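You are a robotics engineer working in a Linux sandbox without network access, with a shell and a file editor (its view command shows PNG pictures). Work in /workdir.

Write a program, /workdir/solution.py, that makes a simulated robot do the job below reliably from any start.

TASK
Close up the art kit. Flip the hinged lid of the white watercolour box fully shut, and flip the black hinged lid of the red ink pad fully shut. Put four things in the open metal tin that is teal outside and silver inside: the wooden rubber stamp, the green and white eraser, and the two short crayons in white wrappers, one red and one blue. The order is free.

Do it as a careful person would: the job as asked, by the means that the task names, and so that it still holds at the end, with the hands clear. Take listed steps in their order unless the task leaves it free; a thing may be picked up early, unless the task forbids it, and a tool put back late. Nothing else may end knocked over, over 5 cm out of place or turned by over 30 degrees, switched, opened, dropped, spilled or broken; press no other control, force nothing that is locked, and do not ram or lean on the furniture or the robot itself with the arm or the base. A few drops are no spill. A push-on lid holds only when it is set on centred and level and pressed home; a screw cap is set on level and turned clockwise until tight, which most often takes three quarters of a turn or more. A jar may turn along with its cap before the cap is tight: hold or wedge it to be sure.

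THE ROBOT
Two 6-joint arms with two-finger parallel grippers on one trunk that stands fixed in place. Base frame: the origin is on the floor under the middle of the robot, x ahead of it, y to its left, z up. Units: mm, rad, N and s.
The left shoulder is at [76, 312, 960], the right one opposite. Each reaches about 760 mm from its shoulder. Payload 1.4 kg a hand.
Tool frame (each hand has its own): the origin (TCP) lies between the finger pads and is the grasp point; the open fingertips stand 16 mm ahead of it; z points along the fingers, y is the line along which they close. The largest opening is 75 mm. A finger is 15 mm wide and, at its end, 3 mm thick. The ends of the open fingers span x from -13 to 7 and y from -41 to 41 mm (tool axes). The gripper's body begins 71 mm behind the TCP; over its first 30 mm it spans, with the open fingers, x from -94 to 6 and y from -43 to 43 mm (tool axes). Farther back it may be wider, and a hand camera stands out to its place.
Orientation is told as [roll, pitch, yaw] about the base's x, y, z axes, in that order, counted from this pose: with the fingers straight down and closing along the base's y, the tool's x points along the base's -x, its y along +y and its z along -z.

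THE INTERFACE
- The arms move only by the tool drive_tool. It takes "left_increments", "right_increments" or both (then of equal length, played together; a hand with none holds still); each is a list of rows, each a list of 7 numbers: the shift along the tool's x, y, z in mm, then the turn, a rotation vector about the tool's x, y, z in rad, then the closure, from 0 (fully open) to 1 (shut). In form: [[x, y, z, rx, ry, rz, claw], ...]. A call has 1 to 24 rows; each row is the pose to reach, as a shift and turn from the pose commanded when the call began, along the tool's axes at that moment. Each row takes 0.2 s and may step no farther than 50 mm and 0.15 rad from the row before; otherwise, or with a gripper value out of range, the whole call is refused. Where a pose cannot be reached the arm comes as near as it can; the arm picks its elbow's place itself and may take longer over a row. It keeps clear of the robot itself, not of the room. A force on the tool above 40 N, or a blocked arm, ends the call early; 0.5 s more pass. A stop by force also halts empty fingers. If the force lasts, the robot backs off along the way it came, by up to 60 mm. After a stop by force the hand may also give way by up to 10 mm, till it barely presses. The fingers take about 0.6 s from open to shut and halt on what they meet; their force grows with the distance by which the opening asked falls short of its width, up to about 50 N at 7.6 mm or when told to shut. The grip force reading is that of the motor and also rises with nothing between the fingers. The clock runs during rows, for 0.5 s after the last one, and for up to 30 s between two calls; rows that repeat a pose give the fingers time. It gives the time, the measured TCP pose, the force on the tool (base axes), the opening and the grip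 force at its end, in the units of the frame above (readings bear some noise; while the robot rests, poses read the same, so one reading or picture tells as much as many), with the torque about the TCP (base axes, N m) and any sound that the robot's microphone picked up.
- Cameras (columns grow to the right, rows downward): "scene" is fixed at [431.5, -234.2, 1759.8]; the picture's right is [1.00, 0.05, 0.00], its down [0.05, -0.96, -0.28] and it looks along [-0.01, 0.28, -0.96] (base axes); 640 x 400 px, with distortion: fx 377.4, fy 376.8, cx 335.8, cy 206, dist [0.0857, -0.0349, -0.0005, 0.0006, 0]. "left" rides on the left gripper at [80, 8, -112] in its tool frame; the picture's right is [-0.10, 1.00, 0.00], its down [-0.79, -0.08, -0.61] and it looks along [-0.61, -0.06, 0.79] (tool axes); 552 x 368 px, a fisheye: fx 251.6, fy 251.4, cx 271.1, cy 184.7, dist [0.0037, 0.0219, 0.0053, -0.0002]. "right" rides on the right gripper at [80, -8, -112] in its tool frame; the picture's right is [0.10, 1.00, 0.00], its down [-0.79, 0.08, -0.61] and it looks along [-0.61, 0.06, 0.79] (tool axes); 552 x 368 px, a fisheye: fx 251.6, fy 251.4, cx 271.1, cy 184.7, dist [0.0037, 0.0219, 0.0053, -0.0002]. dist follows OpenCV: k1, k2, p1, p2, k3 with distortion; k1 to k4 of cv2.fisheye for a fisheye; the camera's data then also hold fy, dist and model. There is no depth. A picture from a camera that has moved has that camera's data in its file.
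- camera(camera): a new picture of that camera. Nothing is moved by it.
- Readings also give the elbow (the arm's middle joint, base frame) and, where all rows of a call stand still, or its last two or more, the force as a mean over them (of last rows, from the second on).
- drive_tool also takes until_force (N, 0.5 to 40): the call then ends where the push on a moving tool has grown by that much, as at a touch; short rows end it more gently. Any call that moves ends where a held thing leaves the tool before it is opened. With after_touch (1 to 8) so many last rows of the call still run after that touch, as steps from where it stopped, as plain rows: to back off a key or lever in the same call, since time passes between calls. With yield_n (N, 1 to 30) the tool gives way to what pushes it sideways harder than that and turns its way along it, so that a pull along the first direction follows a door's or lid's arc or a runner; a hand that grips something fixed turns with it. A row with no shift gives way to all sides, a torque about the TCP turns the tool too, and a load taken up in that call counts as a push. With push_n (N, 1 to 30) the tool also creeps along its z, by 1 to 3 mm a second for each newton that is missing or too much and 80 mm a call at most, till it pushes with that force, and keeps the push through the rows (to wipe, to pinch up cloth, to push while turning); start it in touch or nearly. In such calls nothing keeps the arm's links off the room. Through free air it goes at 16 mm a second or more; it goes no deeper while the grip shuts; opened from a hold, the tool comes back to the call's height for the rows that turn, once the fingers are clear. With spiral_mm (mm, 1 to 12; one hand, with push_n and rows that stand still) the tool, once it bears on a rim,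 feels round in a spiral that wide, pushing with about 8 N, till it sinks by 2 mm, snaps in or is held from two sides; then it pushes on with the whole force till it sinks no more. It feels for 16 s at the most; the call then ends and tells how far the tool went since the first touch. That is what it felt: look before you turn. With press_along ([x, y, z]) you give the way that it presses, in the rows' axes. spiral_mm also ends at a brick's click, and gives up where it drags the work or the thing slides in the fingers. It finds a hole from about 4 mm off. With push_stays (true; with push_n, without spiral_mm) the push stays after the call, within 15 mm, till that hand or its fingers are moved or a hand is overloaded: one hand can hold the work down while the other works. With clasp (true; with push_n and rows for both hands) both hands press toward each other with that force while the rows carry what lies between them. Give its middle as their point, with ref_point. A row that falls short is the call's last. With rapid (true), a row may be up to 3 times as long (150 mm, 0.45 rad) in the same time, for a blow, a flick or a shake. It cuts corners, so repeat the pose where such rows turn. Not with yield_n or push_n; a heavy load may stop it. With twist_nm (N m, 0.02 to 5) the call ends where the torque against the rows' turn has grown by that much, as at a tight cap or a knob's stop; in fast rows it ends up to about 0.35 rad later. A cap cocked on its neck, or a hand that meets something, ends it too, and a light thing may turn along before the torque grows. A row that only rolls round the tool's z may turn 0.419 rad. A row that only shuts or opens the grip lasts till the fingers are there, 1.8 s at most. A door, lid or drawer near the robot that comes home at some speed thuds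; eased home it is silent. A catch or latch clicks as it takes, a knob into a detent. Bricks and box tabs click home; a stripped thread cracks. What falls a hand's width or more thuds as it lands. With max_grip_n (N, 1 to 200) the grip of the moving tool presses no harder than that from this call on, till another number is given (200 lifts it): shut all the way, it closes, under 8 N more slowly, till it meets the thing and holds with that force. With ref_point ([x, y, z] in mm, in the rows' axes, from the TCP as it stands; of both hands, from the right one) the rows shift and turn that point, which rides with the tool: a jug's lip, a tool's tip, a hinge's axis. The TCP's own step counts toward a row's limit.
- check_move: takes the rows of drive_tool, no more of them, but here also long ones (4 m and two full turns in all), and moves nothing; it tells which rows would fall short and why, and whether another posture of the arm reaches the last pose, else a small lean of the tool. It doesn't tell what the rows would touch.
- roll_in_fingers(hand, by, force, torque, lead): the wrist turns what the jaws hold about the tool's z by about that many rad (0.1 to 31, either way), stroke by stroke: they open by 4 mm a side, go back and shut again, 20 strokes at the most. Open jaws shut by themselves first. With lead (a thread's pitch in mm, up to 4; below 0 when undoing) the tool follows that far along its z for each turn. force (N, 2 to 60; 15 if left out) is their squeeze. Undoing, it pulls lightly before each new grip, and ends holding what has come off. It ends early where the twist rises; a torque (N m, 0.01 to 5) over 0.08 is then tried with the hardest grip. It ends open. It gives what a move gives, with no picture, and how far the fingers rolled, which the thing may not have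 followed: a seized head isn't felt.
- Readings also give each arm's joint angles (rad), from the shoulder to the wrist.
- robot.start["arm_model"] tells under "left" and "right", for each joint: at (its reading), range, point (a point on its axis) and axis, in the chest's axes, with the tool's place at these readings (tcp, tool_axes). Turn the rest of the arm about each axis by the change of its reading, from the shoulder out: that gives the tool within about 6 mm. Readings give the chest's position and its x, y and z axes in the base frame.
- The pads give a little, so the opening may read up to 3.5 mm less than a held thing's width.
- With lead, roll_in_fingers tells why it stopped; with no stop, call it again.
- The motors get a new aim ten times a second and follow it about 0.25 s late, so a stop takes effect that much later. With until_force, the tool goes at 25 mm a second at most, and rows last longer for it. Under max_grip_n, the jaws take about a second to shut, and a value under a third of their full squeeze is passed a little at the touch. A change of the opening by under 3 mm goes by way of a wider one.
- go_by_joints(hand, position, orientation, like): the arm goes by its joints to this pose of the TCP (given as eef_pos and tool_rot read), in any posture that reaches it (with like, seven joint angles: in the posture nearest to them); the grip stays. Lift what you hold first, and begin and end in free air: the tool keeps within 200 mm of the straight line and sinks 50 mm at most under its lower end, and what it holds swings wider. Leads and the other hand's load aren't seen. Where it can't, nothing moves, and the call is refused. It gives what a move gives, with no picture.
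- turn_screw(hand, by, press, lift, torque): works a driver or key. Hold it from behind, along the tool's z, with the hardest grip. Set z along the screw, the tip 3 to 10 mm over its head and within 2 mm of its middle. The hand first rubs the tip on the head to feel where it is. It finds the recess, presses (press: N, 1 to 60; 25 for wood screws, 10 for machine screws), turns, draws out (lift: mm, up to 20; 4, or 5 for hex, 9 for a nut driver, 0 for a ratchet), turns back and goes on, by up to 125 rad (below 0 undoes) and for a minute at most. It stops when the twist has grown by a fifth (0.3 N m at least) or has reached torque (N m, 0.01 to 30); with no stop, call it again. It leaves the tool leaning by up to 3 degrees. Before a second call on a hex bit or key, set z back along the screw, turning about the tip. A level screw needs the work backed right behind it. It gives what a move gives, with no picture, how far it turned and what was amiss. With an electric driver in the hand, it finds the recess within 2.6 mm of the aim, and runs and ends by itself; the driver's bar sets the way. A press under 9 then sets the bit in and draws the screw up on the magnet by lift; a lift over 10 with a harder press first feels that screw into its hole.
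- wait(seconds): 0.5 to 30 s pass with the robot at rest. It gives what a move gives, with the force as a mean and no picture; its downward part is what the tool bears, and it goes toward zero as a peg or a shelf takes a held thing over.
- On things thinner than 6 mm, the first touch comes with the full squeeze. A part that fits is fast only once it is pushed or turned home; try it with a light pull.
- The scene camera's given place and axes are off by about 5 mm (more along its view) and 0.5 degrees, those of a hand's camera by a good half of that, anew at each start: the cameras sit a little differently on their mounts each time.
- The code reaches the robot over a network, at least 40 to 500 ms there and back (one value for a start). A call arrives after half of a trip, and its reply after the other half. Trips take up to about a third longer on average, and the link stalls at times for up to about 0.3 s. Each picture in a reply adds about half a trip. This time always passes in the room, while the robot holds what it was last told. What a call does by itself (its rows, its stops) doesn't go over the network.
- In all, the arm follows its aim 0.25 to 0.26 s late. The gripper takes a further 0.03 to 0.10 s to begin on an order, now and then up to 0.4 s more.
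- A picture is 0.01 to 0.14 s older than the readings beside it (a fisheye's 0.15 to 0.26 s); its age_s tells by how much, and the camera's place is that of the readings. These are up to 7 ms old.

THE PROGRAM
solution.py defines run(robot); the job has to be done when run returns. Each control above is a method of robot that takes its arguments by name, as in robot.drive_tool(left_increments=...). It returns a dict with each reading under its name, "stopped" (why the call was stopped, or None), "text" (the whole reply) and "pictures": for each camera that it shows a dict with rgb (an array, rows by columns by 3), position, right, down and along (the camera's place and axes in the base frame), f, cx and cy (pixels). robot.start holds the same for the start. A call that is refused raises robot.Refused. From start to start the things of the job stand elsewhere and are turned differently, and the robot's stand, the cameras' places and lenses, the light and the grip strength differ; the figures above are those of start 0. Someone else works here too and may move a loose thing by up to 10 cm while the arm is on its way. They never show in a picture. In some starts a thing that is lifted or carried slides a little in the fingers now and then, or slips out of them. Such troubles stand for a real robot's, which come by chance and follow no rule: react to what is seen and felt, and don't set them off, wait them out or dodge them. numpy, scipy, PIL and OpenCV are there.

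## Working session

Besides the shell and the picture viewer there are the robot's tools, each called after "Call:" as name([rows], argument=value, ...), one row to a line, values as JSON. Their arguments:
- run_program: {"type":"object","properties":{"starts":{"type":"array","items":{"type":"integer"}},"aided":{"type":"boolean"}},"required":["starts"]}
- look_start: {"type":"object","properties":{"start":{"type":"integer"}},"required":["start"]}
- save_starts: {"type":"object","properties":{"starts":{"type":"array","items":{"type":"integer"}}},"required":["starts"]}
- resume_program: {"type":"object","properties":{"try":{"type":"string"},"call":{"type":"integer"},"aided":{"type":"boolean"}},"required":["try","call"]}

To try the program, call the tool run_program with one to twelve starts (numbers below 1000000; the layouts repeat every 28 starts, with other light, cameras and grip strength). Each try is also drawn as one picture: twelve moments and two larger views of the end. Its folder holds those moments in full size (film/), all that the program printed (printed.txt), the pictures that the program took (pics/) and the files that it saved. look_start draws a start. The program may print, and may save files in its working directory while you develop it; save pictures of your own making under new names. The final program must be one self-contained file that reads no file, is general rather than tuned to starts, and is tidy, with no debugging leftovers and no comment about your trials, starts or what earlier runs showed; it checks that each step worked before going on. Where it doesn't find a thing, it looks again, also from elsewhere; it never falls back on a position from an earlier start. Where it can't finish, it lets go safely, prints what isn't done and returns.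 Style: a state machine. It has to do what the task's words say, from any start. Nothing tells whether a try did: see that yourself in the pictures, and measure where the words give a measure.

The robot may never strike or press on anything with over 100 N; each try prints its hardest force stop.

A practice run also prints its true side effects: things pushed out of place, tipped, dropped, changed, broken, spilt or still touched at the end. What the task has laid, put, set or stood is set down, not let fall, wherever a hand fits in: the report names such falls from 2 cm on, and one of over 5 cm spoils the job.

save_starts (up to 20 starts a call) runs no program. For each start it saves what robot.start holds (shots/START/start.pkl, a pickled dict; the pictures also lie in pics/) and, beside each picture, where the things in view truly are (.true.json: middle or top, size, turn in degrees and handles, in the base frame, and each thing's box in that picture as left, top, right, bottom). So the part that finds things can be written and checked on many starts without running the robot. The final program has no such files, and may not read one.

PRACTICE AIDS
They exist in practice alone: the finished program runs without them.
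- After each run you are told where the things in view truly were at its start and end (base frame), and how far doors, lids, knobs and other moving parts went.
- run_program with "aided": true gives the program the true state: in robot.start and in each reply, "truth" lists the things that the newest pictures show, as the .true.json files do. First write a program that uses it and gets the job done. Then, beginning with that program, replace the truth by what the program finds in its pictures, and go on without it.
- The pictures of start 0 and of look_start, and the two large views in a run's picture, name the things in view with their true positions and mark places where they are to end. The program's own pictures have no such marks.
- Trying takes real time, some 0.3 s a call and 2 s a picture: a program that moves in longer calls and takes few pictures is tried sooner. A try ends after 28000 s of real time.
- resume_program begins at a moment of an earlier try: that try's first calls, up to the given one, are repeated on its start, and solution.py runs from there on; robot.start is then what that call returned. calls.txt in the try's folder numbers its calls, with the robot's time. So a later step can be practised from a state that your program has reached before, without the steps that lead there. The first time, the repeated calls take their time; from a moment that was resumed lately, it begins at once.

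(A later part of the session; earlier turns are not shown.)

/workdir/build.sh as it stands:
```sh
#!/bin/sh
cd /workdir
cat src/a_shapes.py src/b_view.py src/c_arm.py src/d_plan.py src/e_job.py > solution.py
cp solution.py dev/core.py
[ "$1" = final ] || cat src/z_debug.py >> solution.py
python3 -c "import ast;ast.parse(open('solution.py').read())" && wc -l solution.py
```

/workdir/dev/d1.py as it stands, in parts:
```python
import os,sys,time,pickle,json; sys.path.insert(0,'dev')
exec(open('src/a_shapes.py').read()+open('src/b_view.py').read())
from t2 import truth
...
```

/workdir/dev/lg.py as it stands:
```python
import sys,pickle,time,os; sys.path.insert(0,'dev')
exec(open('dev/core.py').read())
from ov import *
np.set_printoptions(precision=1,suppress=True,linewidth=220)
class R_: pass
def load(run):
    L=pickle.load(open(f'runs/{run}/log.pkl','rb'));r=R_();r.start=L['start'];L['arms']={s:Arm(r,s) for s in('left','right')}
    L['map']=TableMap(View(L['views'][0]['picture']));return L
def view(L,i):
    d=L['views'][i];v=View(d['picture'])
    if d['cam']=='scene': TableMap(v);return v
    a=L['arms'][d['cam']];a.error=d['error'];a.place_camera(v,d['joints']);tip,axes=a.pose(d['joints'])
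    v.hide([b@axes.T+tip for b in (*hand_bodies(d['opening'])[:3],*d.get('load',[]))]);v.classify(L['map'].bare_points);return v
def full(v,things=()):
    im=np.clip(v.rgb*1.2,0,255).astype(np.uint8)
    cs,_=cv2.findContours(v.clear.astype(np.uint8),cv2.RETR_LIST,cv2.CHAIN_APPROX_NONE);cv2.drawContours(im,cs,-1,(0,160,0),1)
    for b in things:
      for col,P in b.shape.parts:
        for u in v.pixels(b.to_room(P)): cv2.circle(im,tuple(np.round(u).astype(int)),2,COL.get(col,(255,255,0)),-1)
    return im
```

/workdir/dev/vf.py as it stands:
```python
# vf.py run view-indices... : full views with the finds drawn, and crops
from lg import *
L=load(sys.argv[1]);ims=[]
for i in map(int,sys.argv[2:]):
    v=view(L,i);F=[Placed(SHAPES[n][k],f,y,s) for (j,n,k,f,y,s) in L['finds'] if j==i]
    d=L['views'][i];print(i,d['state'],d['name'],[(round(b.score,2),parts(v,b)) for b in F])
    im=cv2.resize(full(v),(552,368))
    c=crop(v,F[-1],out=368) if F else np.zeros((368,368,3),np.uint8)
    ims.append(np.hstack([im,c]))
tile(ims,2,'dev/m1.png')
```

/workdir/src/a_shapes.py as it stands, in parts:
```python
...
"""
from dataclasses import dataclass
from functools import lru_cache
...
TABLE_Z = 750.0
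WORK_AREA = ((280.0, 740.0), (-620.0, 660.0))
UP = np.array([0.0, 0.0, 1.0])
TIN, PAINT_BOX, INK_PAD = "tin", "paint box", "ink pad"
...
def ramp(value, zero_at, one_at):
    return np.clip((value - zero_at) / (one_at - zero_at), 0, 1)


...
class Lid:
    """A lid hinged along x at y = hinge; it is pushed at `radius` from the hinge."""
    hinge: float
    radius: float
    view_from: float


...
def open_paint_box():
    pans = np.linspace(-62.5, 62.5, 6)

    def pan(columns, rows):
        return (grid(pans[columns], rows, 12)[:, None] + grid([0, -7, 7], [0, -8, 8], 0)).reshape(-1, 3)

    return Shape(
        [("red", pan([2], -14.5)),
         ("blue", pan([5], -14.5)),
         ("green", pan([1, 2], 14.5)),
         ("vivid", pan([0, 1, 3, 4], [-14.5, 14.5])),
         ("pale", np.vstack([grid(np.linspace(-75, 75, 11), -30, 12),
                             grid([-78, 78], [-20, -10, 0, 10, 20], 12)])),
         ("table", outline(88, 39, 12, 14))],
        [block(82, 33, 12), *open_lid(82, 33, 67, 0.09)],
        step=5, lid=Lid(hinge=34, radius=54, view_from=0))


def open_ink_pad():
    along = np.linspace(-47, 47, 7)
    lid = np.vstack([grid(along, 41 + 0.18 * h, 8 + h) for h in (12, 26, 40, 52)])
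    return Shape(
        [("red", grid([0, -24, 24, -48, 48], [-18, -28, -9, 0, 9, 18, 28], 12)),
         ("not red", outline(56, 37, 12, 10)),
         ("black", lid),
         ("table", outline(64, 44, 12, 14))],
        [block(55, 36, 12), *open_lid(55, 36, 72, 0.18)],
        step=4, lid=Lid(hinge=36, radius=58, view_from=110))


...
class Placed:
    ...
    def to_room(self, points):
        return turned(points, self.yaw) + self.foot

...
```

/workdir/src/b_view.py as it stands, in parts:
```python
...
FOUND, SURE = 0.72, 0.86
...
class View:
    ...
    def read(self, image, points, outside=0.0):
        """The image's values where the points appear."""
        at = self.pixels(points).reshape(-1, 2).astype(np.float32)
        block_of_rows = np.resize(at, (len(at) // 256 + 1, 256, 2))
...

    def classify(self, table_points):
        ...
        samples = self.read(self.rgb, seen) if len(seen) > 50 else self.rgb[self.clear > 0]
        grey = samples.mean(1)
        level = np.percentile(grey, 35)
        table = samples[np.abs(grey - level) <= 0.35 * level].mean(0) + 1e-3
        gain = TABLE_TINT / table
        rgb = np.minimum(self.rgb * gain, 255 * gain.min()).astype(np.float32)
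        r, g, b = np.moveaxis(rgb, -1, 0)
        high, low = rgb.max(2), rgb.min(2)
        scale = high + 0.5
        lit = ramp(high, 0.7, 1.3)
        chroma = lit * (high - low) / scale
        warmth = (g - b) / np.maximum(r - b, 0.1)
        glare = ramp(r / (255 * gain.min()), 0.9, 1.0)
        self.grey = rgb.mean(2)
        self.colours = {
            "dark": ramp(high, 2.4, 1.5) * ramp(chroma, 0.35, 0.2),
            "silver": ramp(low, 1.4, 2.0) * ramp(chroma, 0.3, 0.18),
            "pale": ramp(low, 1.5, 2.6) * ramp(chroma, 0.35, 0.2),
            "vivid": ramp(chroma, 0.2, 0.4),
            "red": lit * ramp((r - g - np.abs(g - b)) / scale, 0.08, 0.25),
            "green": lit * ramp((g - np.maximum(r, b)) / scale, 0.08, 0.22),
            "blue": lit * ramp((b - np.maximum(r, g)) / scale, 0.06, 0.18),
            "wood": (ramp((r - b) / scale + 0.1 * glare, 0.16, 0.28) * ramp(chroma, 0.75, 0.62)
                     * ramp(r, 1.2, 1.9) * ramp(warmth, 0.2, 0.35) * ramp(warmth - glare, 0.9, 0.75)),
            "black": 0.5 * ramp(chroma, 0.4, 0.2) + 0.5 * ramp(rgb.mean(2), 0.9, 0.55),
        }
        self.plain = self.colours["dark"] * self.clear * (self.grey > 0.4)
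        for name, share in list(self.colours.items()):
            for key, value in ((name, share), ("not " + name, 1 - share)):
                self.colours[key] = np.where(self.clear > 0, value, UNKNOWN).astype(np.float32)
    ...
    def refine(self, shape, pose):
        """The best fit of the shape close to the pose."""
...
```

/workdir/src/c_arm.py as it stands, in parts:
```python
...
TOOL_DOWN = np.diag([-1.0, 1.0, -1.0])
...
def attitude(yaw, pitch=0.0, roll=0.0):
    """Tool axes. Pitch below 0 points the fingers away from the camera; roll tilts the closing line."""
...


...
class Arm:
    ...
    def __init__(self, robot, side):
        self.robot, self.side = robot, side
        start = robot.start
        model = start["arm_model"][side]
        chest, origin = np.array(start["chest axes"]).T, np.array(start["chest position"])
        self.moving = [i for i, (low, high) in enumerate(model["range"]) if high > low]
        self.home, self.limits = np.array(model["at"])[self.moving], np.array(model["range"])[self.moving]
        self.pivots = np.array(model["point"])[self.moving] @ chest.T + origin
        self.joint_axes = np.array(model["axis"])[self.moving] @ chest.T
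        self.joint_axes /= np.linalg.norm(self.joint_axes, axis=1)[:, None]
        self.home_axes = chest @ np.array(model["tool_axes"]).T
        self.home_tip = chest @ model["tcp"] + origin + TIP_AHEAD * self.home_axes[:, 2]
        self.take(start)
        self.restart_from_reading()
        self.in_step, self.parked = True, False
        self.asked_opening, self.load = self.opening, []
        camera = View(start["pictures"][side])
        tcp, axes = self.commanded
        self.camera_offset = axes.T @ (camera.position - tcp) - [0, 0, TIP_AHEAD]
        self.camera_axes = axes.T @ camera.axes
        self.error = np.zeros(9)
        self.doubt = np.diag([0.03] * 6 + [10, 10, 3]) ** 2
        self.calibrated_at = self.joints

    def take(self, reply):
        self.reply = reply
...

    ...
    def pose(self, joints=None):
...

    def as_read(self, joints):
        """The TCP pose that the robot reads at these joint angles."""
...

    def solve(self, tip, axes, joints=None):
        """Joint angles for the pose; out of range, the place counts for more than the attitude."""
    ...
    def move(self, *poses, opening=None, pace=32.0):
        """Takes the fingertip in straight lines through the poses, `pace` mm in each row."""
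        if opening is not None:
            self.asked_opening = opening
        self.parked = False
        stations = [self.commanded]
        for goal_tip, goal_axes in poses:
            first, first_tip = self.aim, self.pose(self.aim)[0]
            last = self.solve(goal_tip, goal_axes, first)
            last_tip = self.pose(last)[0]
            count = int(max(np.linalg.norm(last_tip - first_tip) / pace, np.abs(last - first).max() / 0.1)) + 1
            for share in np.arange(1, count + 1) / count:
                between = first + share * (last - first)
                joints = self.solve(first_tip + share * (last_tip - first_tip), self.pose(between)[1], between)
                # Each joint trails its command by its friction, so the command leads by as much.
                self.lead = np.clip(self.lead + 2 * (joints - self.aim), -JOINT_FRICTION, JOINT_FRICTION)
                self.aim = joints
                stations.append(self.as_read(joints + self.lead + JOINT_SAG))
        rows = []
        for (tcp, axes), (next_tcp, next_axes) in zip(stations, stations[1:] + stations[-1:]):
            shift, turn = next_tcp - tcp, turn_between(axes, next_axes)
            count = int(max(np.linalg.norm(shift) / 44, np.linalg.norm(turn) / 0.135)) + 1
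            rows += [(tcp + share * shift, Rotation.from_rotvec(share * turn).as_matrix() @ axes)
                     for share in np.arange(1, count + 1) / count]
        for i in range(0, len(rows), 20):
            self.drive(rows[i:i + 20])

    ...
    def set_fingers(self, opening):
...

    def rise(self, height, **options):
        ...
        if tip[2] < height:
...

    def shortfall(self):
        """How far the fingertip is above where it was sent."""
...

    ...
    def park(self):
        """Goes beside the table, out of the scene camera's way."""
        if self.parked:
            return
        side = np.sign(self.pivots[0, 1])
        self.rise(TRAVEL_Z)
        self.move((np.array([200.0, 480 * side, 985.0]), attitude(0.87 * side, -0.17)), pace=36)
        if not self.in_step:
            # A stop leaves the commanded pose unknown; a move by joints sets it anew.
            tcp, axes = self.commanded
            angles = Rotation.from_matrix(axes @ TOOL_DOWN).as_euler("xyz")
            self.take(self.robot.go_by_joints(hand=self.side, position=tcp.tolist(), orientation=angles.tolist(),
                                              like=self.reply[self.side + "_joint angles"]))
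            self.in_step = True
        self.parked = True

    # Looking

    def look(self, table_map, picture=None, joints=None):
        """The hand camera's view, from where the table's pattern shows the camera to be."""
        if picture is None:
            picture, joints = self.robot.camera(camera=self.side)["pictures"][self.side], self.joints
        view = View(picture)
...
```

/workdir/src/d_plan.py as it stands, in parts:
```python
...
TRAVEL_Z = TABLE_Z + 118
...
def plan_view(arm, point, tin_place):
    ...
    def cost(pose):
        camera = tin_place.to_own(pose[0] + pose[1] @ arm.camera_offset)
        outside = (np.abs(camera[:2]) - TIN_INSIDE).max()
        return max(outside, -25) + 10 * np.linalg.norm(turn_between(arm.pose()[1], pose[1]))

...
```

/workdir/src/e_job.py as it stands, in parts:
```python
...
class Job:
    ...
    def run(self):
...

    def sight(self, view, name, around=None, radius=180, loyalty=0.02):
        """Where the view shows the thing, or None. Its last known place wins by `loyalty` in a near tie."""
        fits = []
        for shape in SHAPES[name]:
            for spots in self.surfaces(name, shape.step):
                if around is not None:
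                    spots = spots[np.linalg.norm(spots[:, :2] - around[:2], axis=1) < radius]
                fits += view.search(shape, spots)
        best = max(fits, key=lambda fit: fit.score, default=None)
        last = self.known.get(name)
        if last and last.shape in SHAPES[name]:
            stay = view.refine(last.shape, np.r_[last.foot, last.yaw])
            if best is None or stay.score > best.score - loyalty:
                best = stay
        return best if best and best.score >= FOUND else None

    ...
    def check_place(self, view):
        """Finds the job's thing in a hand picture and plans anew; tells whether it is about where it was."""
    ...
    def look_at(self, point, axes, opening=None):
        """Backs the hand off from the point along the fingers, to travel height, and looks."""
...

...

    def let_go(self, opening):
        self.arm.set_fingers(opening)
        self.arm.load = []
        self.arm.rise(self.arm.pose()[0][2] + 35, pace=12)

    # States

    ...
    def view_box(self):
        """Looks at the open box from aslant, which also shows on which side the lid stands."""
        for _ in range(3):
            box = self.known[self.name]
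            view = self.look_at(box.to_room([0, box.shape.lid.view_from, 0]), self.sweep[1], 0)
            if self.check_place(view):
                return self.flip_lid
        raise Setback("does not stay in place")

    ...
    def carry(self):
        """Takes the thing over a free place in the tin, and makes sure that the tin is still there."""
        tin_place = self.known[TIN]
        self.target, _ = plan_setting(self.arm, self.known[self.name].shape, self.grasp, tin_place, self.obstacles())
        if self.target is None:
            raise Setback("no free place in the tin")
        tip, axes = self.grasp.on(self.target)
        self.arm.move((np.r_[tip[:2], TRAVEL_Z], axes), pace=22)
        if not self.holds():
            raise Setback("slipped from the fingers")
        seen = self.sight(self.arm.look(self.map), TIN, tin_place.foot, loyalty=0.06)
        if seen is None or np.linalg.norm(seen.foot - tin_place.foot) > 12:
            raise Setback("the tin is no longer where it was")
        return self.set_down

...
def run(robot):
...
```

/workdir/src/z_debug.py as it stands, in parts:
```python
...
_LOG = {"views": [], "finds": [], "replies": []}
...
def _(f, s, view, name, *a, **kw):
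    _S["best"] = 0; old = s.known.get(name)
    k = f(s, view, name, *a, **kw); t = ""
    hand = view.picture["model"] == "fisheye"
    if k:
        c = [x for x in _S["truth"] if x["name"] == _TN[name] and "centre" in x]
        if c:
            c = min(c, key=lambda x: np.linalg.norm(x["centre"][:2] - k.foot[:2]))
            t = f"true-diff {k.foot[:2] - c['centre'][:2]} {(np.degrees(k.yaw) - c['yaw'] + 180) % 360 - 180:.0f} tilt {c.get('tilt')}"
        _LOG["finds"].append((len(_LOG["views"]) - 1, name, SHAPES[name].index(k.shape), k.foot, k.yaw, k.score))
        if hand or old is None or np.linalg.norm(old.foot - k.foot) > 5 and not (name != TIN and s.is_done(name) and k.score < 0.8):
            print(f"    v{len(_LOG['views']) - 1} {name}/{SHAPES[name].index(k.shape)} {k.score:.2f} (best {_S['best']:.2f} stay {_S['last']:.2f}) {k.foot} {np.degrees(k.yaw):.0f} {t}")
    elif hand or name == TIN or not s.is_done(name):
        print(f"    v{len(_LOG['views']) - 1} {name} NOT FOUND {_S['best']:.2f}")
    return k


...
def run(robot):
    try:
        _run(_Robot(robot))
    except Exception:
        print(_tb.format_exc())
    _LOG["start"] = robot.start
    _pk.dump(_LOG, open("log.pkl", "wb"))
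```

View /workdir/dev/m1.png

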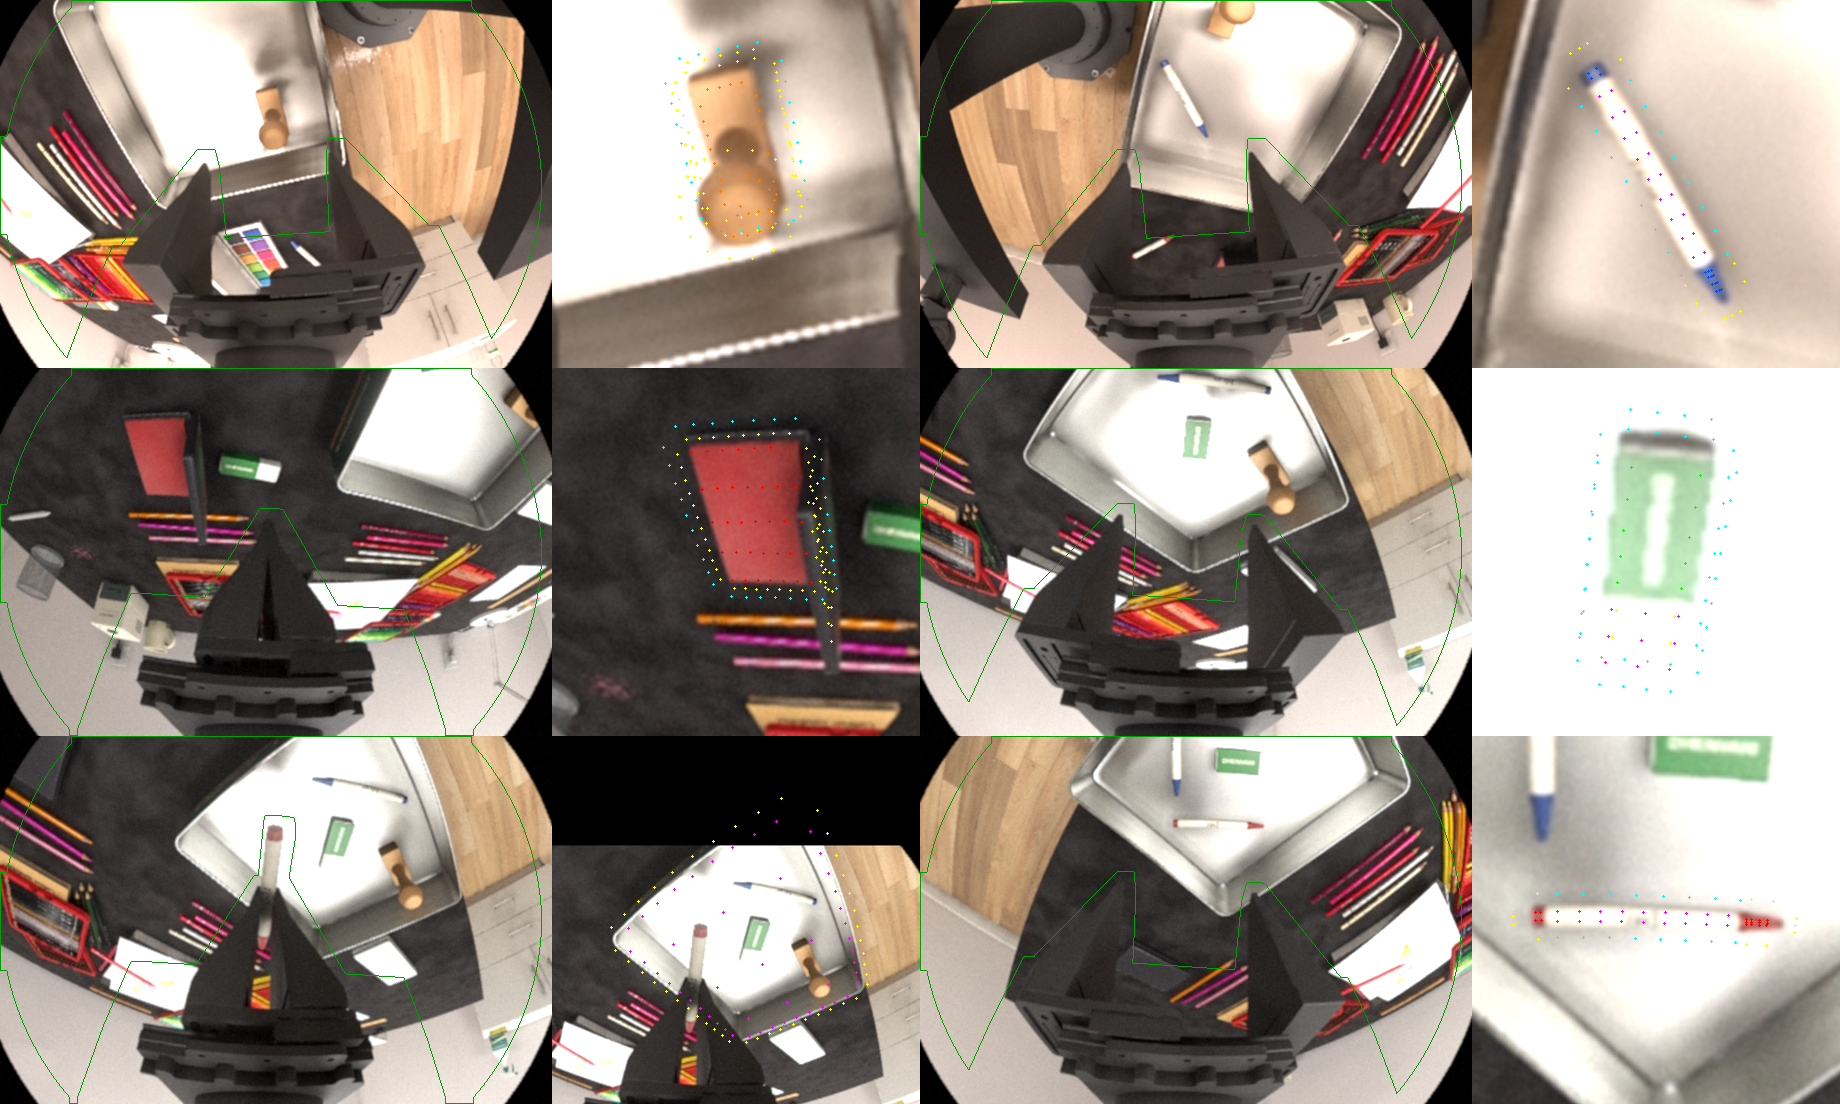

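```bash
cd /workdir && export OMP_NUM_THREADS=1 OPENBLAS_NUM_THREADS=1 && cat > dev/ed.py <<'E'
def sub(f,a,b):
    f='src/'+f+'.py' if '/' not in f else f
    s=open(f).read(); assert s.count(a)==1,(f,a,s.count(a)); open(f,'w').write(s.replace(a,b))
def between(f,a,b,new):
    f='src/'+f+'.py' if '/' not in f else f
    s=open(f).read(); i=s.index(a); j=s.index(b,i) if b else len(s); open(f,'w').write(s[:i]+new+s[j:])
E
PYTHONPATH=dev python3 - <<'E'
from ed import *
sub('c_arm',"last = self.solve(goal_tip, goal_axes, first)","last = self.solve(goal_tip, goal_axes)")
between('c_arm',"        side = np.sign(self.pivots[0, 1])","        self.parked = True",'''        side = np.sign(self.pivots[0, 1])
        beside = np.array([200.0, 480 * side, 985.0]), attitude(0.87 * side, -0.17)
        for _ in range(2):
            with suppress(Setback):
                self.rise(TRAVEL_Z)
                self.move(beside, pace=36)
                break
        if not self.in_step:
            # A stop leaves the commanded pose unknown; a move by joints sets it anew.
            self.aim, self.lead = self.solve(*beside), np.zeros(6)
            tcp, axes = self.commanded = self.as_read(self.aim)
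            like = np.array(self.reply[self.side + "_joint angles"])
            like[self.moving] = self.aim
            angles = Rotation.from_matrix(axes @ TOOL_DOWN).as_euler("xyz")
            self.take(self.robot.go_by_joints(hand=self.side, position=tcp.tolist(), orientation=angles.tolist(),
                                              like=like.tolist()))
            self.in_step = True
''')
sub('a_shapes',"from dataclasses","from contextlib import suppress\nfrom dataclasses")
sub('a_shapes',"    view_from: float\n","")
sub('a_shapes',", view_from=0","");sub('a_shapes',", view_from=110","")
sub('e_job','''            box = self.known[self.name]
            view = self.look_at(box.to_room([0, box.shape.lid.view_from, 0]), self.sweep[1], 0)
            if self.check_place(view):''','''            if self.check_place(self.look_at(self.known[self.name].foot, self.sweep[1], 0)):''')
sub('e_job',"Looks at the open box from aslant, which also shows on which side the lid stands.","Looks at the open box from close by, until it is where the last look had it.")
sub('b_view','''        scale = high + 0.5
        lit = ramp(high, 0.7, 1.3)
        chroma = lit * (high - low) / scale
''','''        scale, lit = high + 0.5, ramp(high, 0.7, 1.3)
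        chroma = lit * (high - low) / scale
        unglared = np.minimum(scale, 3.5)
''')
sub('b_view','np.abs(g - b)) / scale, 0.08, 0.25)','np.abs(g - b)) / unglared, 0.08, 0.25)')
sub('b_view','(g - np.maximum(r, b)) / scale, 0.08, 0.22)','(g - np.maximum(r, b)) / unglared, 0.06, 0.17)')
sub('b_view','(b - np.maximum(r, g)) / scale, 0.06, 0.18)','(b - np.maximum(r, g)) / unglared, 0.06, 0.18)')
sub('d_plan',"max(outside, -25)","max(outside, 15)")
sub('e_job',"radius=180, loyalty=0.02):","radius=180, loyalty=0.02, least=FOUND):")
sub('e_job',"best.score >= FOUND else None","best.score >= least else None")
sub('e_job',"tin_place.foot, loyalty=0.06)","tin_place.foot, loyalty=0.06, least=0.62)")
sub('e_job','''    def let_go(self, opening):
        self.arm.set_fingers(opening)
''','''    def let_go(self, opening):
        """Takes the weight of the hand off the thing, opens the fingers and draws them out."""
        tip, axes = self.arm.pose(self.arm.aim)
        self.arm.move((tip + self.arm.shortfall() * UP, axes), pace=6)
        self.arm.set_fingers(opening)
''')
sub('z_debug','''        _LOG["finds"].append(''','''        if name == INK_PAD: t += f" flipped {view.refine(k.shape, np.r_[k.foot, k.yaw + np.pi]).score:.2f}"
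        _LOG["finds"].append(''')
E
./build.sh; python3 dev/vf.py 009_start0 6 14 16 22 26 27; (python3 dev/d1.py $(seq 0 13) > /tmp/a.txt & python3 dev/d1.py $(seq 14 27) > /tmp/b.txt; wait; cat /tmp/a.txt /tmp/b.txt | awk -F'|' '{print substr($1,1,3) $5 $6 $7}')
```

```text
1241 solution.py
6 check_tin stamp [(np.float64(0.98), [1.0, 0.93, 0.99, 0.99])]
14 check_tin blue crayon [(np.float64(1.0), [1.0, 1.0, 1.0, 1.0])]
16 view_box ink pad [(np.float64(0.89), [1.0, 1.0, 0.62, 1.0])]
22 check_tin eraser [(np.float64(0.76), [0.87, 1.0, 1.0])]
26 carry red crayon [(np.float64(0.81), [0.62, 0.73, 0.9, 0.85, 0.84, 0.84])]
27 check_tin red crayon [(np.float64(1.0), [1.0, 1.0, 0.99, 1.0])]
0 t erase 0.98/0.61   4,  5,  -0 0s  blue  0.92/0.64   2,  8,  -0 0s  red c 0.99/0.78   2,  3,   1 1s
1 t erase 0.99/0.60  -0, -5,  -1 0s  blue  1.00/0.61   1, -5,  -0 0s  red c 1.00/0.80  -1, -5,  -1 1s
2 t erase 0.96/0.58 -15,  2,  -0 0s  blue  1.00/0.00  -9,  5,  -1 0s  red c 0.96/0.59 -15,  4,  -1 1s
3 t erase 0.99/0.55   2, -5,   3 0s  blue  1.00/0.00   3, -3,   0 0s  red c 0.90/0.67   4, -8,   0 1s
4 t erase 1.00/0.57 -10, -9,   0 0s  blue  0.88/0.00  -7, -8,   0 0s  red c 0.76/0.76 195,-154,  -7 1s
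5 t erase 0.92/0.51   7,  2,  -0 0s  blue  0.97/0.00   5,  4,   0 0s  red c 0.73/0.00   7,  2,   1 1s
6 t erase 0.96/0.50  -2,-16,   1 0s  blue  0.99/0.00  -1,-12,  -0 0s  red c 0.62/0.62 334,-85,   4 1s
7 t erase 0.70/0.58  -8,  9,   1 0s  blue  0.99/0.00  -8, 12,  -0 0s  red c 0.99/0.66 -10, 11,  -0 1s
8 t erase 0.99/0.52  -3, -7,   3 0s  blue  0.98/0.00  -6, -5,   0 0s  red c 0.91/0.00  -6, -6,   0 1s
9 t erase 0.99/0.55   6,-11,  -2 0s  blue  0.97/0.00   3, -9,  -1 0s  red c 0.93/0.00   7,-16,   1 0s
10  erase 0.99/0.51  13,  3,  -0 0s  blue  1.00/0.00  11,  3,  -0 0s  red c 0.99/0.73  16,  2,   0 1s
11  erase 0.95/0.57  -4,  5,   0 0s  blue  1.00/0.00  -0,  2,  -0 0s  red c 0.99/0.75  -2,  6,  -1 1s
12  erase 0.93/0.56  -7, -3,   3 0s  blue  0.96/0.00 -11, -4,   0 0s  red c 0.98/0.71  -6, -7,   0 1s
13  erase 0.99/0.57  -4,  0,   2 0s  blue  1.00/0.00  -8,  2,  -0 0s  red c 1.00/0.72  -3,  0,   1 1s
14  erase 0.97/0.52  -1, 13,   5 0s  blue  0.93/0.00   3, 12,  -0 0s  red c 0.77/0.70  -4, 14,  -1 1s
15  erase 0.99/0.51   7, 17,   5 0s  blue  0.99/0.53   9, 10,  -0 0s  red c 0.94/0.53   9, 12,  -0 0s
16  erase 0.90/0.57 -10, 10,   2 0s  blue  0.99/0.00 -10,  4,  -0 0s  red c 0.70/0.70 321,-158,-170 1s
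17  erase 0.96/0.62 -15, -3,   0 0s  blue  0.79/0.00 -18,  3,   0 0s  red c 0.89/0.66 -16,  1,  -0 1s
18  erase 0.93/0.50  -2, -1,  13 0s  blue  1.00/0.50   0, -3,  -0 0s  red c 0.98/0.65  -1, -1,  -0 1s
19  erase 0.94/0.55   3,  7,  -1 0s  blue  0.98/0.00   2,  4,  -1 0s  red c 0.98/0.64   4,  8,   0 1s
20  erase 0.97/0.54  -4, -6,   1 0s  blue  0.99/0.00  -1, -6,  -1 0s  red c 1.00/0.57  -3, -6,  -1 1s
21  erase 0.98/0.53  10,  1,  -5 0s  blue  0.99/0.00  12, -1,  -1 0s  red c 0.91/0.76   8, -1,  -1 1s
22  erase 0.92/0.56   1, -2,   0 0s  blue  0.99/0.45   4, -1,   0 0s  red c 0.83/0.83 294,  1,-171 1s
23  erase 0.98/0.57  -6, -7,  -2 0s  blue  0.99/0.00   2, -0,  -0 0s  red c 0.99/0.76  -7, -6,  -1 1s
24  erase 0.99/0.57 -13, -6,   1 0s  blue  0.96/0.00 -16, -5,  -1 0s  red c 0.95/0.75 -14, -7,  -0 1s
25  erase 0.99/0.58  11, -0,   5 0s  blue  1.00/0.00  11,  6,  -0 0s  red c 0.93/0.72  12, -3,  -0 1s
26  erase 0.99/0.56   6,-11,   3 0s  blue  0.97/0.61   2, -9,  -0 0s  red c 0.99/0.76   7, -9,   0 1s
27  erase 0.98/0.53  -3, -6,   3 0s  blue  0.93/0.00   2, -3,  -1 0s  red c 0.93/0.79  -2, -7,  -0 1s
```

```bash
cd /workdir && PYTHONPATH=dev python3 - <<'E'
from ed import *
sub('b_view','np.abs(g - b)) / unglared, 0.08, 0.25)','np.abs(g - b)) / scale, 0.08, 0.25)')
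sub('b_view','(g - np.maximum(r, b)) / unglared, 0.06, 0.17)','(g - np.maximum(r, b)) / np.minimum(scale, 3.5), 0.06, 0.17)')
sub('b_view','(b - np.maximum(r, g)) / unglared, 0.06, 0.18)','(b - np.maximum(r, g)) / scale, 0.06, 0.18)')
sub('b_view','        unglared = np.minimum(scale, 3.5)\n','')
sub('a_shapes','(280.0, 740.0)','(280.0, 715.0)')
sub('z_debug','''    _LOG["start"] = robot.start
''','''    _LOG["start"] = robot.start
    print("." * 2600)
''')
E
./build.sh
cat > dev/sm.py <<'E'
# sm.py run... : short digest of printed logs
import sys,re,glob
for r in sys.argv[1:]:
  for f in sorted(glob.glob(f'runs/{r}*/printed.txt')):
    print('==',f.split('/')[1]);o=[]
    for l in open(f):
        l=l.rstrip()
        if l.startswith('....'): continue
        m=re.match(r'\[(\d+)\] t=(\d+) cpu=(\d+) (\w+) (.*)',l)
        if m:
            st=m[4]
            if st=='choose': print(' '.join(o));o=[f'{m[5].strip()[:6]}@{m[1]}:']
            elif st in('search','recover'): o.append(st.upper()+f'@{m[1]}')
            elif st=='finish': o.append(f'END t={m[2]} cpu={m[3]}')
            elif st=='grip': o.append('g'+re.sub(r'\s+',' ',m[5][m[5].index('['):].split(']')[0]).replace('. ',' ').replace('[ ','[')+']')
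            continue
        m=re.match(r'\s+v(\d+) (.*)/(\d) ([\d.]+) .*?(true-diff \[(.*?)\].*)?$',l)
        if m:
            if len(o)>0: o.append(f'{m[2][:3]}{m[3] if m[3]!="0" else ""} {m[4][1:] if m[4][0]=="0" else 1}'+(f'({",".join(str(round(float(x))) for x in m[6].split())})' if m[6] else '')+(' fl'+l.split('flipped ')[1][1:] if 'flipped' in l else ''))
            continue
        m=re.match(r'\s+look#\d+ . tip \[.*?\] moved \[(.*?)\] \[.*?\] servo \[(.*?)\] (.*)',l)
        if m:
            mv=sum(float(x)**2 for x in m[1].split())**.5;sv=sum(float(x)**2 for x in m[2].split())**.5
            if 'NOT' in m[3]: o.append('UNCAL')
            elif o and (mv>13 or sv>6): o.append(f'<mv{mv:.0f} sv{sv:.0f}>')
            continue
        m=re.match(r'\s+touch (\S+)',l)
        if m: o.append('T'+m[1]);continue
        m=re.match(r'\s+fingers 0 -> (\S+)',l)
        if m: o.append('w'+m[1]);continue
        if l.strip().startswith('fingers'): continue
        o.append('{'+l.strip().replace('heard: ','')[:150]+'}')
    print(' '.join(o))
E
python3 dev/sm.py 009_start0
```

```text
1241 solution.py
== 009_start0

stamp@3: sta .99(3,4) sta .99(3,4) g[-10 0 -10.6] w21.1 tin .93(1,5) T-1.7 sta .98(4,6)
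paint @26: pai .96(2,4) {thud} T0.8
blue c@40: blu 1(3,4) blu 1(3,4) g[-10 0 -73.5] T1.4 w6.6 tin .89(6,6) T3.6 blu 1(4,5) tin .99
ink pa@64: ink .89(4,3) {thud} T-3.8
eraser@79: era .98(3,4) era 1(3,4) g[-20 0 82.] T-2.9 w21.4 tin .86(2,8) T-3.3 era .76(3,5) tin .99 era .82(4,3)
red cr@105: red 1(4,4) red 1(4,4) g[-10 0 50.9] T-4.1 w6.6 tin .81(3,6) T-3.7 <mv4 sv8> red 1(3,4) era .82(4,3) END t=285 cpu=66 {Both lids are shut and all four things are in the tin.}
```

Call:
run_program(starts=[3,5,7,15], aided=true)

```text
start 3: the program ran to its end; ended at 269 s after 130 calls; force stops 0; side effects: none; picture: runs/010_start3/film.png
truly, at the start (base frame, mm): paint box lid middle [579.0, 270.0, 792.0], turned to 95.0 degrees (shut 0.0, open 180.0); ink pad lid middle [580.0, -258.0, 793.0], turned to 100.1 degrees (shut 0.0, open 180.0); rubber stamp middle [415.0, 174.0, 784.0], turned -33.0 degrees; tin top [502.0, -20.0, 754.0], turned 6.0 degrees; eraser middle [545.0, -238.0, 756.0], turned 17.0 degrees; crayon middle [438.0, 406.0, 754.0], turned -143.0 degrees; crayon middle [464.0, -274.0, 754.0], turned 125.0 degrees; pencil tin middle [502.0, -20.0, 778.0], turned 6.0 degrees; ink pad middle [580.0, -306.0, 756.0], turned 0.0 degrees; box of watercolours middle [536.0, 270.0, 756.0], turned -90.0 degrees; mulberry pencil middle [666.0, 28.0, 754.0], turned -91.0 degrees
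truly, at the end (base frame, mm): paint box lid middle [536.0, 270.0, 764.0], turned to -0.0 degrees (shut 0.0, open 180.0); ink pad lid middle [581.0, -310.0, 764.0], turned to -0.0 degrees (shut 0.0, open 180.0); rubber stamp middle [442.0, 19.0, 788.0], turned -63.0 degrees; tin top [502.0, -20.0, 754.0], turned 6.0 degrees; eraser middle [521.0, -45.0, 760.0], turned 51.0 degrees; crayon middle [441.0, -58.0, 758.0], turned 140.0 degrees; crayon middle [527.0, 16.0, 758.0], turned -174.0 degrees
truly, parts that move: paint box lid turns from 0 (shut) to 180 (open) degrees: 95 at the start, -0 to 95 on the way, -0 at the end; ink pad lid turns from 0 (shut) to 180 (open) degrees: 100.1 at the start, -0 to 100.1 on the way, -0 at the end; swatch book cover turns from 0 (shut) to 185 (open) degrees: -0 at the start, -0 to -0 on the way, -0 at the end
............................................................................................................................................................................................................................................................................................................................................................................................................................................................................................................................................................................................................................................................................................................................................................................................................................................................................................................................................................................................................................................................................................................................................................................................................................................................................................................................................................................................................................................................................................................................................................................................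.......................................................................................................................................................................................................................................................................................................................................................................................................................................................................................................................................................................................................................................................................................................................................................................................................................................................................................................................................................................................................

start 5: the program ran to its end; ended at 613 s after 263 calls; force stops 0; side effects: eraser tipped; picture: runs/010_start5/film.png
truly, at the start (base frame, mm): paint box lid middle [629.0, 270.0, 792.0], turned to 95.0 degrees (shut 0.0, open 180.0); ink pad lid middle [630.0, -258.0, 793.0], turned to 100.1 degrees (shut 0.0, open 180.0); rubber stamp middle [476.0, 193.0, 784.0], turned -29.0 degrees; tin top [587.0, 16.0, 754.0], turned -96.0 degrees; eraser middle [627.0, -199.0, 756.0], turned 124.0 degrees; crayon middle [495.0, 463.0, 754.0], turned -92.0 degrees; crayon middle [452.0, -258.0, 754.0], turned 47.0 degrees; pencil tin middle [587.0, 16.0, 778.0], turned -96.0 degrees; box of watercolours middle [586.0, 270.0, 756.0], turned -90.0 degrees
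truly, at the end (base frame, mm): paint box lid middle [588.0, 270.0, 764.0], turned to -0.0 degrees (shut 0.0, open 180.0); ink pad lid middle [632.0, -309.0, 764.0], turned to -0.0 degrees (shut 0.0, open 180.0); rubber stamp middle [548.0, 79.0, 788.0], turned -51.0 degrees; tin top [587.0, 16.0, 754.0], turned -96.0 degrees; eraser middle [575.0, 22.0, 760.0], turned -163.0 degrees; crayon middle [544.0, -21.0, 758.0], turned 152.0 degrees; crayon middle [483.0, -293.0, 754.0], turned 47.0 degrees
truly, parts that move: paint box lid turns from 0 (shut) to 180 (open) degrees: 95 at the start, -0 to 95 on the way, -0 at the end; ink pad lid turns from 0 (shut) to 180 (open) degrees: 100.1 at the start, -0 to 100.1 on the way, -0 at the end; swatch book cover turns from 0 (shut) to 185 (open) degrees: -0 at the start, -0 to -0 on the way, -0 at the end
..........................................................................................................................................................................................................................................................................................................................................................................................................................................................................................................................................................................................................................................................................................................................................................................................................................................................................................................................................................................................................................................................................................................................................................................................................................................................................................................................................................................................................................................................................................................................................................................................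.........................................................................................................................................................................................................................................................................................................................................................................................................................................................................................................................................................................................................................................................................................................................................................................................................................................................................................................................................................................................................

start 7: the program ran to its end; ended at 281 s after 130 calls; force stops 0; side effects: none; picture: runs/010_start7/film.png
truly, at the start (base frame, mm): paint box lid middle [579.0, 220.0, 792.0], turned to 95.0 degrees (shut 0.0, open 180.0); ink pad lid middle [580.0, -308.0, 793.0], turned to 100.1 degrees (shut 0.0, open 180.0); rubber stamp middle [468.0, 115.0, 784.0], turned 69.0 degrees; tin top [485.0, -120.0, 754.0], turned -6.0 degrees; eraser middle [411.0, -258.0, 756.0], turned -4.0 degrees; crayon middle [472.0, 244.0, 754.0], turned 100.0 degrees; crayon middle [408.0, -393.0, 754.0], turned -80.0 degrees; pencil tin middle [485.0, -120.0, 778.0], turned -6.0 degrees; ink pad middle [580.0, -356.0, 756.0], turned 0.0 degrees; box of watercolours middle [536.0, 220.0, 756.0], turned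 -90.0 degrees; mulberry pencil middle [666.0, -22.0, 754.0], turned -91.0 degrees; tangerine pencil middle [676.0, -346.0, 754.0], turned -88.0 degrees; fuchsia pencil middle [686.0, -6.0, 754.0], turned -89.0 degrees; magenta pencil middle [702.0, -338.0, 754.0], turned -91.0 degrees; carmine pencil middle [707.0, -20.0, 754.0], turned -92.0 degrees
truly, at the end (base frame, mm): paint box lid middle [538.0, 220.0, 764.0], turned to -0.0 degrees (shut 0.0, open 180.0); ink pad lid middle [580.0, -359.0, 764.0], turned to -0.0 degrees (shut 0.0, open 180.0); rubber stamp middle [430.0, -73.0, 788.0], turned 39.0 degrees; tin top [485.0, -121.0, 754.0], turned -6.0 degrees; eraser middle [464.0, -167.0, 760.0], turned 61.0 degrees; crayon middle [425.0, -142.0, 758.0], turned 61.0 degrees; crayon middle [527.0, -176.0, 758.0], turned 39.0 degrees
truly, parts that move: paint box lid turns from 0 (shut) to 180 (open) degrees: 95 at the start, -0 to 95 on the way, -0 at the end; ink pad lid turns from 0 (shut) to 180 (open) degrees: 100.1 at the start, -0 to 100.1 on the way, -0 at the end; swatch book cover turns from 0 (shut) to 185 (open) degrees: -0 at the start, -0 to -0 on the way, -0 at the end
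................................................................................................................................................................................................................................................................................................................................................................................................................................................................................................................................................................................................................................................................................................................................................................................................................................................................................................................................................................................................................................................................................................................................................................................................................................................................................................................................................................................................................................................................................................................................................................................................................................................................................................................................................................................................................................................................................................................................................................................................................................................................................................................................................................................................................................................................................................................................................................................................................................................................................................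...................................................................................................

start 15: the program ran to its end; ended at 429 s after 174 calls; force stops 0; side effects: none; picture: runs/010_start15/film.png
truly, at the start (base frame, mm): paint box lid middle [629.0, 270.0, 792.0], turned to 95.0 degrees (shut 0.0, open 180.0); ink pad lid middle [630.0, -258.0, 793.0], turned to 100.1 degrees (shut 0.0, open 180.0); rubber stamp middle [454.0, 230.0, 784.0], turned 122.0 degrees; tin top [570.0, 0.0, 754.0], turned -90.0 degrees; eraser middle [487.0, -298.0, 756.0], turned 14.0 degrees; crayon middle [535.0, 446.0, 754.0], turned 91.0 degrees; crayon middle [448.0, -112.0, 754.0], turned 97.0 degrees; pencil tin middle [570.0, 0.0, 778.0], turned -90.0 degrees; box of watercolours middle [586.0, 270.0, 756.0], turned -90.0 degrees
truly, at the end (base frame, mm): paint box lid middle [588.0, 270.0, 764.0], turned to -0.0 degrees (shut 0.0, open 180.0); ink pad lid middle [630.0, -310.0, 764.0], turned to -0.0 degrees (shut 0.0, open 180.0); rubber stamp middle [527.0, 58.0, 788.0], turned 91.0 degrees; tin top [572.0, 2.0, 754.0], turned -90.0 degrees; eraser middle [554.0, -2.0, 760.0], turned 69.0 degrees; crayon middle [537.0, -44.0, 758.0], turned -23.0 degrees; crayon middle [526.0, -74.0, 758.0], turned 0.0 degrees
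truly, parts that move: paint box lid turns from 0 (shut) to 180 (open) degrees: 95 at the start, -0 to 95 on the way, -0 at the end; ink pad lid turns from 0 (shut) to 180 (open) degrees: 100.1 at the start, -0 to 100.1 on the way, -0 at the end; binder clip's jaw turns from 0 (shut) to 40 (open) degrees: -0 at the start, -0 to -0 on the way, -0 at the end; swatch book cover turns from 0 (shut) to 185 (open) degrees: -0 at the start, -0 to -0 on the way, -0 at the end
......................................................................................................................................................................................................................................................................................................................................................................................................................................................................................................................................................................................................................................................................................................................................................................................................................................................................................................................................................................................................................................................................................................................................................................................................................................................................................................................................................................................................................................................................................................................................................................................................................................................................................................................................................................................................................................................................................................................................................................................................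.............................................................................................................................................................................................................................................................................................................................................................................................................................................................................................................................................................................................
```

```bash
cd /workdir && python3 dev/sm.py 010
```

```text
== 010_start15

stamp@3: sta .99(7,12) sta .99(7,12) g[-10 0 0.3] w21.9 tin .93(6,15) T-4.6 sta .99(9,14)
paint @27: pai .99(6,12) {thud} T1.1
blue c@41: blu 1(8,12) blu 1(10,13) blu 1(9,12) blu 1(9,12) g[-20 -15 91.1] T0.3 w6.8 tin .94(7,16) T-4.0 blu 1(8,14)
ink pa@73: ink 1(6,18) fl.84 {thud} T-1.6
eraser@87: era 1(6,18) era 1(6,18) g[-30 0 14.] T-2.5 w21.3 tin .87(5,24) T4.1 era 1(9,14)
red cr@113: red 1(9,13) red .80(9,13) red 1(9,18) UNCAL red .99(8,22) g[-20 -15 96.7] T-2.2 w6.5 tin .90(25,-5) {red crayon: the tin is no longer where it was} RECOVER@131 T-4.5 red .94(8,12)
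red cr@143: red 1(9,17) UNCAL red .99(8,19) g[-20 -15 96.5] T-4.3 w7.0 tin .84(2,11) T-4.2 red .97(-4,-15) END t=428 cpu=102 {Both lids are shut and all four things are in the tin.}
== 010_start3

stamp@3: <mv14 sv3> sta .99(2,-4) sta 1(2,-4) g[-10 0 -3.3] w22.6 tin .93(1,-3) T-1.7 sta 1(1,-4)
paint @26: pai .99(0,-3) T-6.4
blue c@41: blu 1(4,-1) blu 1(4,-1) g[-10 0 37.4] T-5.0 w6.7 tin .92(4,0) T-5.0 blu 1(5,-4)
ink pa@69: ink .99(4,-6) fl.85 {thud} T0.8
eraser@83: era 1(2,-5) era 1(2,-5) g[-10 -8 17.2] T1.9 w22.1 tin .85(-1,-1) T1.9 era 1(2,-3)
red cr@106: red .98(6,-9) red .99(5,-9) g[-20 0 -55.5] T1.1 w6.6 tin .79(4,-1) T0.9 red .97(5,-3) END t=269 cpu=69 {Both lids are shut and all four things are in the tin.}
== 010_start5
{v2 red crayon NOT FOUND 0.69}
stamp@3: sta .99(4,2) sta .99(5,2) g[-10 0 1.6] w21.3 tin .82(4,5) T-3.6 sta .99(2,1) red .74(6,1)
paint @26: pai .99(2,2) {thud} T3.6 {v10 red crayon NOT FOUND 0.70}
blue c@40: blu 1(4,5) blu 1(4,6) g[-20 0 88.3] T3.1 w6.9 {thud} {blue crayon: stopped in row 13 (left hand): the held thing left the tool; the commanded pose is now the measured one} RECOVER@51 blu .83(6,4) {v13 red crayon NOT FOUND 0.69}
blue c@55: blu 1(8,6) blu .99(8,6) g[-20 0 47.1] T2.0 w6.9 tin .90(6,4) T3.3 blu 1(9,1) red .74(6,1)
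ink pa@79: ink .99(7,3) fl.83 {thud} T-4.3 {v21 red crayon NOT FOUND 0.71}
eraser@94: era 1(6,4) era 1(6,5) g[-20 8 -55.4] T-4.7 w21.9 {eraser: stopped in row 6 (right hand): the held thing left the tool; the commanded pose is now the measured one} RECOVER@105 era .92(6,3) {v24 red crayon NOT FOUND 0.70}
eraser@109: era 1(6,2) era 1(5,3) g[-30 0 96.9] T-3.6 w21.3 tin .81(8,3) T-3.8 era 1(5,2) {v29 red crayon NOT FOUND 0.69} SEARCH@136 {v30 red crayon NOT FOUND 0.65} {v31 red crayon NOT FOUND 0.67} {v32 red crayon NOT FOUND 0.69} red 1(6,3)
red cr@145: red 1(7,5) red 1(8,5) g[-30 0 46.7] T-3.5 w6.6 tin .85(8,-29) {red crayon: the tin is no longer where it was} RECOVER@159 T-5.8
red cr@171: red .99(8,5) red 1(8,5) g[-30 0 47.2] T-4.0 w6.9 tin .85(8,-29) {red crayon: the tin is no longer where it was} RECOVER@185 T-6.3
red cr@197: red 1(7,4) red 1(8,4) g[-30 0 47.1] T-5.5 w6.6 tin .84(23,-31) {red crayon: the tin is no longer where it was} RECOVER@211 T-6.9
red cr@223: red 1(7,5) red 1(8,5) g[-30 0 47.2] T-4.4 w6.6 tin .85(8,-29) {red crayon: the tin is no longer where it was} RECOVER@237 T-6.0
red cr@249: red .99(7,5) red 1(8,5) g[-30 0 47.] T-4.1 w0.0 {red crayon: the fingers shut to 0 mm} RECOVER@259 red .85(4,1) END t=613 cpu=157 {Not done: the red crayon is not in the tin.}
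== 010_start7

stamp@3: sta 1(-8,13) sta .99(-9,12) g[-10 0 -21.7] w21.8 tin .92(-8,11) T-3.4 <mv6 sv9> sta .99(-9,12)
paint @28: pai .99(-10,13) {thud} T1.5
blue c@42: blu .98(-7,8) blu 1(-7,8) g[-20 8 -79.9] T1.2 w6.9 tin .84(-14,7) T-0.5 <mv5 sv7> blu .99(-11,6)
ink pa@68: ink .99(-9,9) fl.86 {thud} T-0.5
eraser@82: era 1(-10,11) era 1(-10,12) g[-10 8 -4.3] T0.8 w22.1 tin .88(-9,13) T-1.4 era 1(-10,11)
red cr@105: red 1(-10,10) red 1(-9,9) g[-10 0 -80.5] T-1.3 w6.6 tin .82(-7,16) T-0.4 red 1(-8,10) END t=281 cpu=75 {Both lids are shut and all four things are in the tin.}
```

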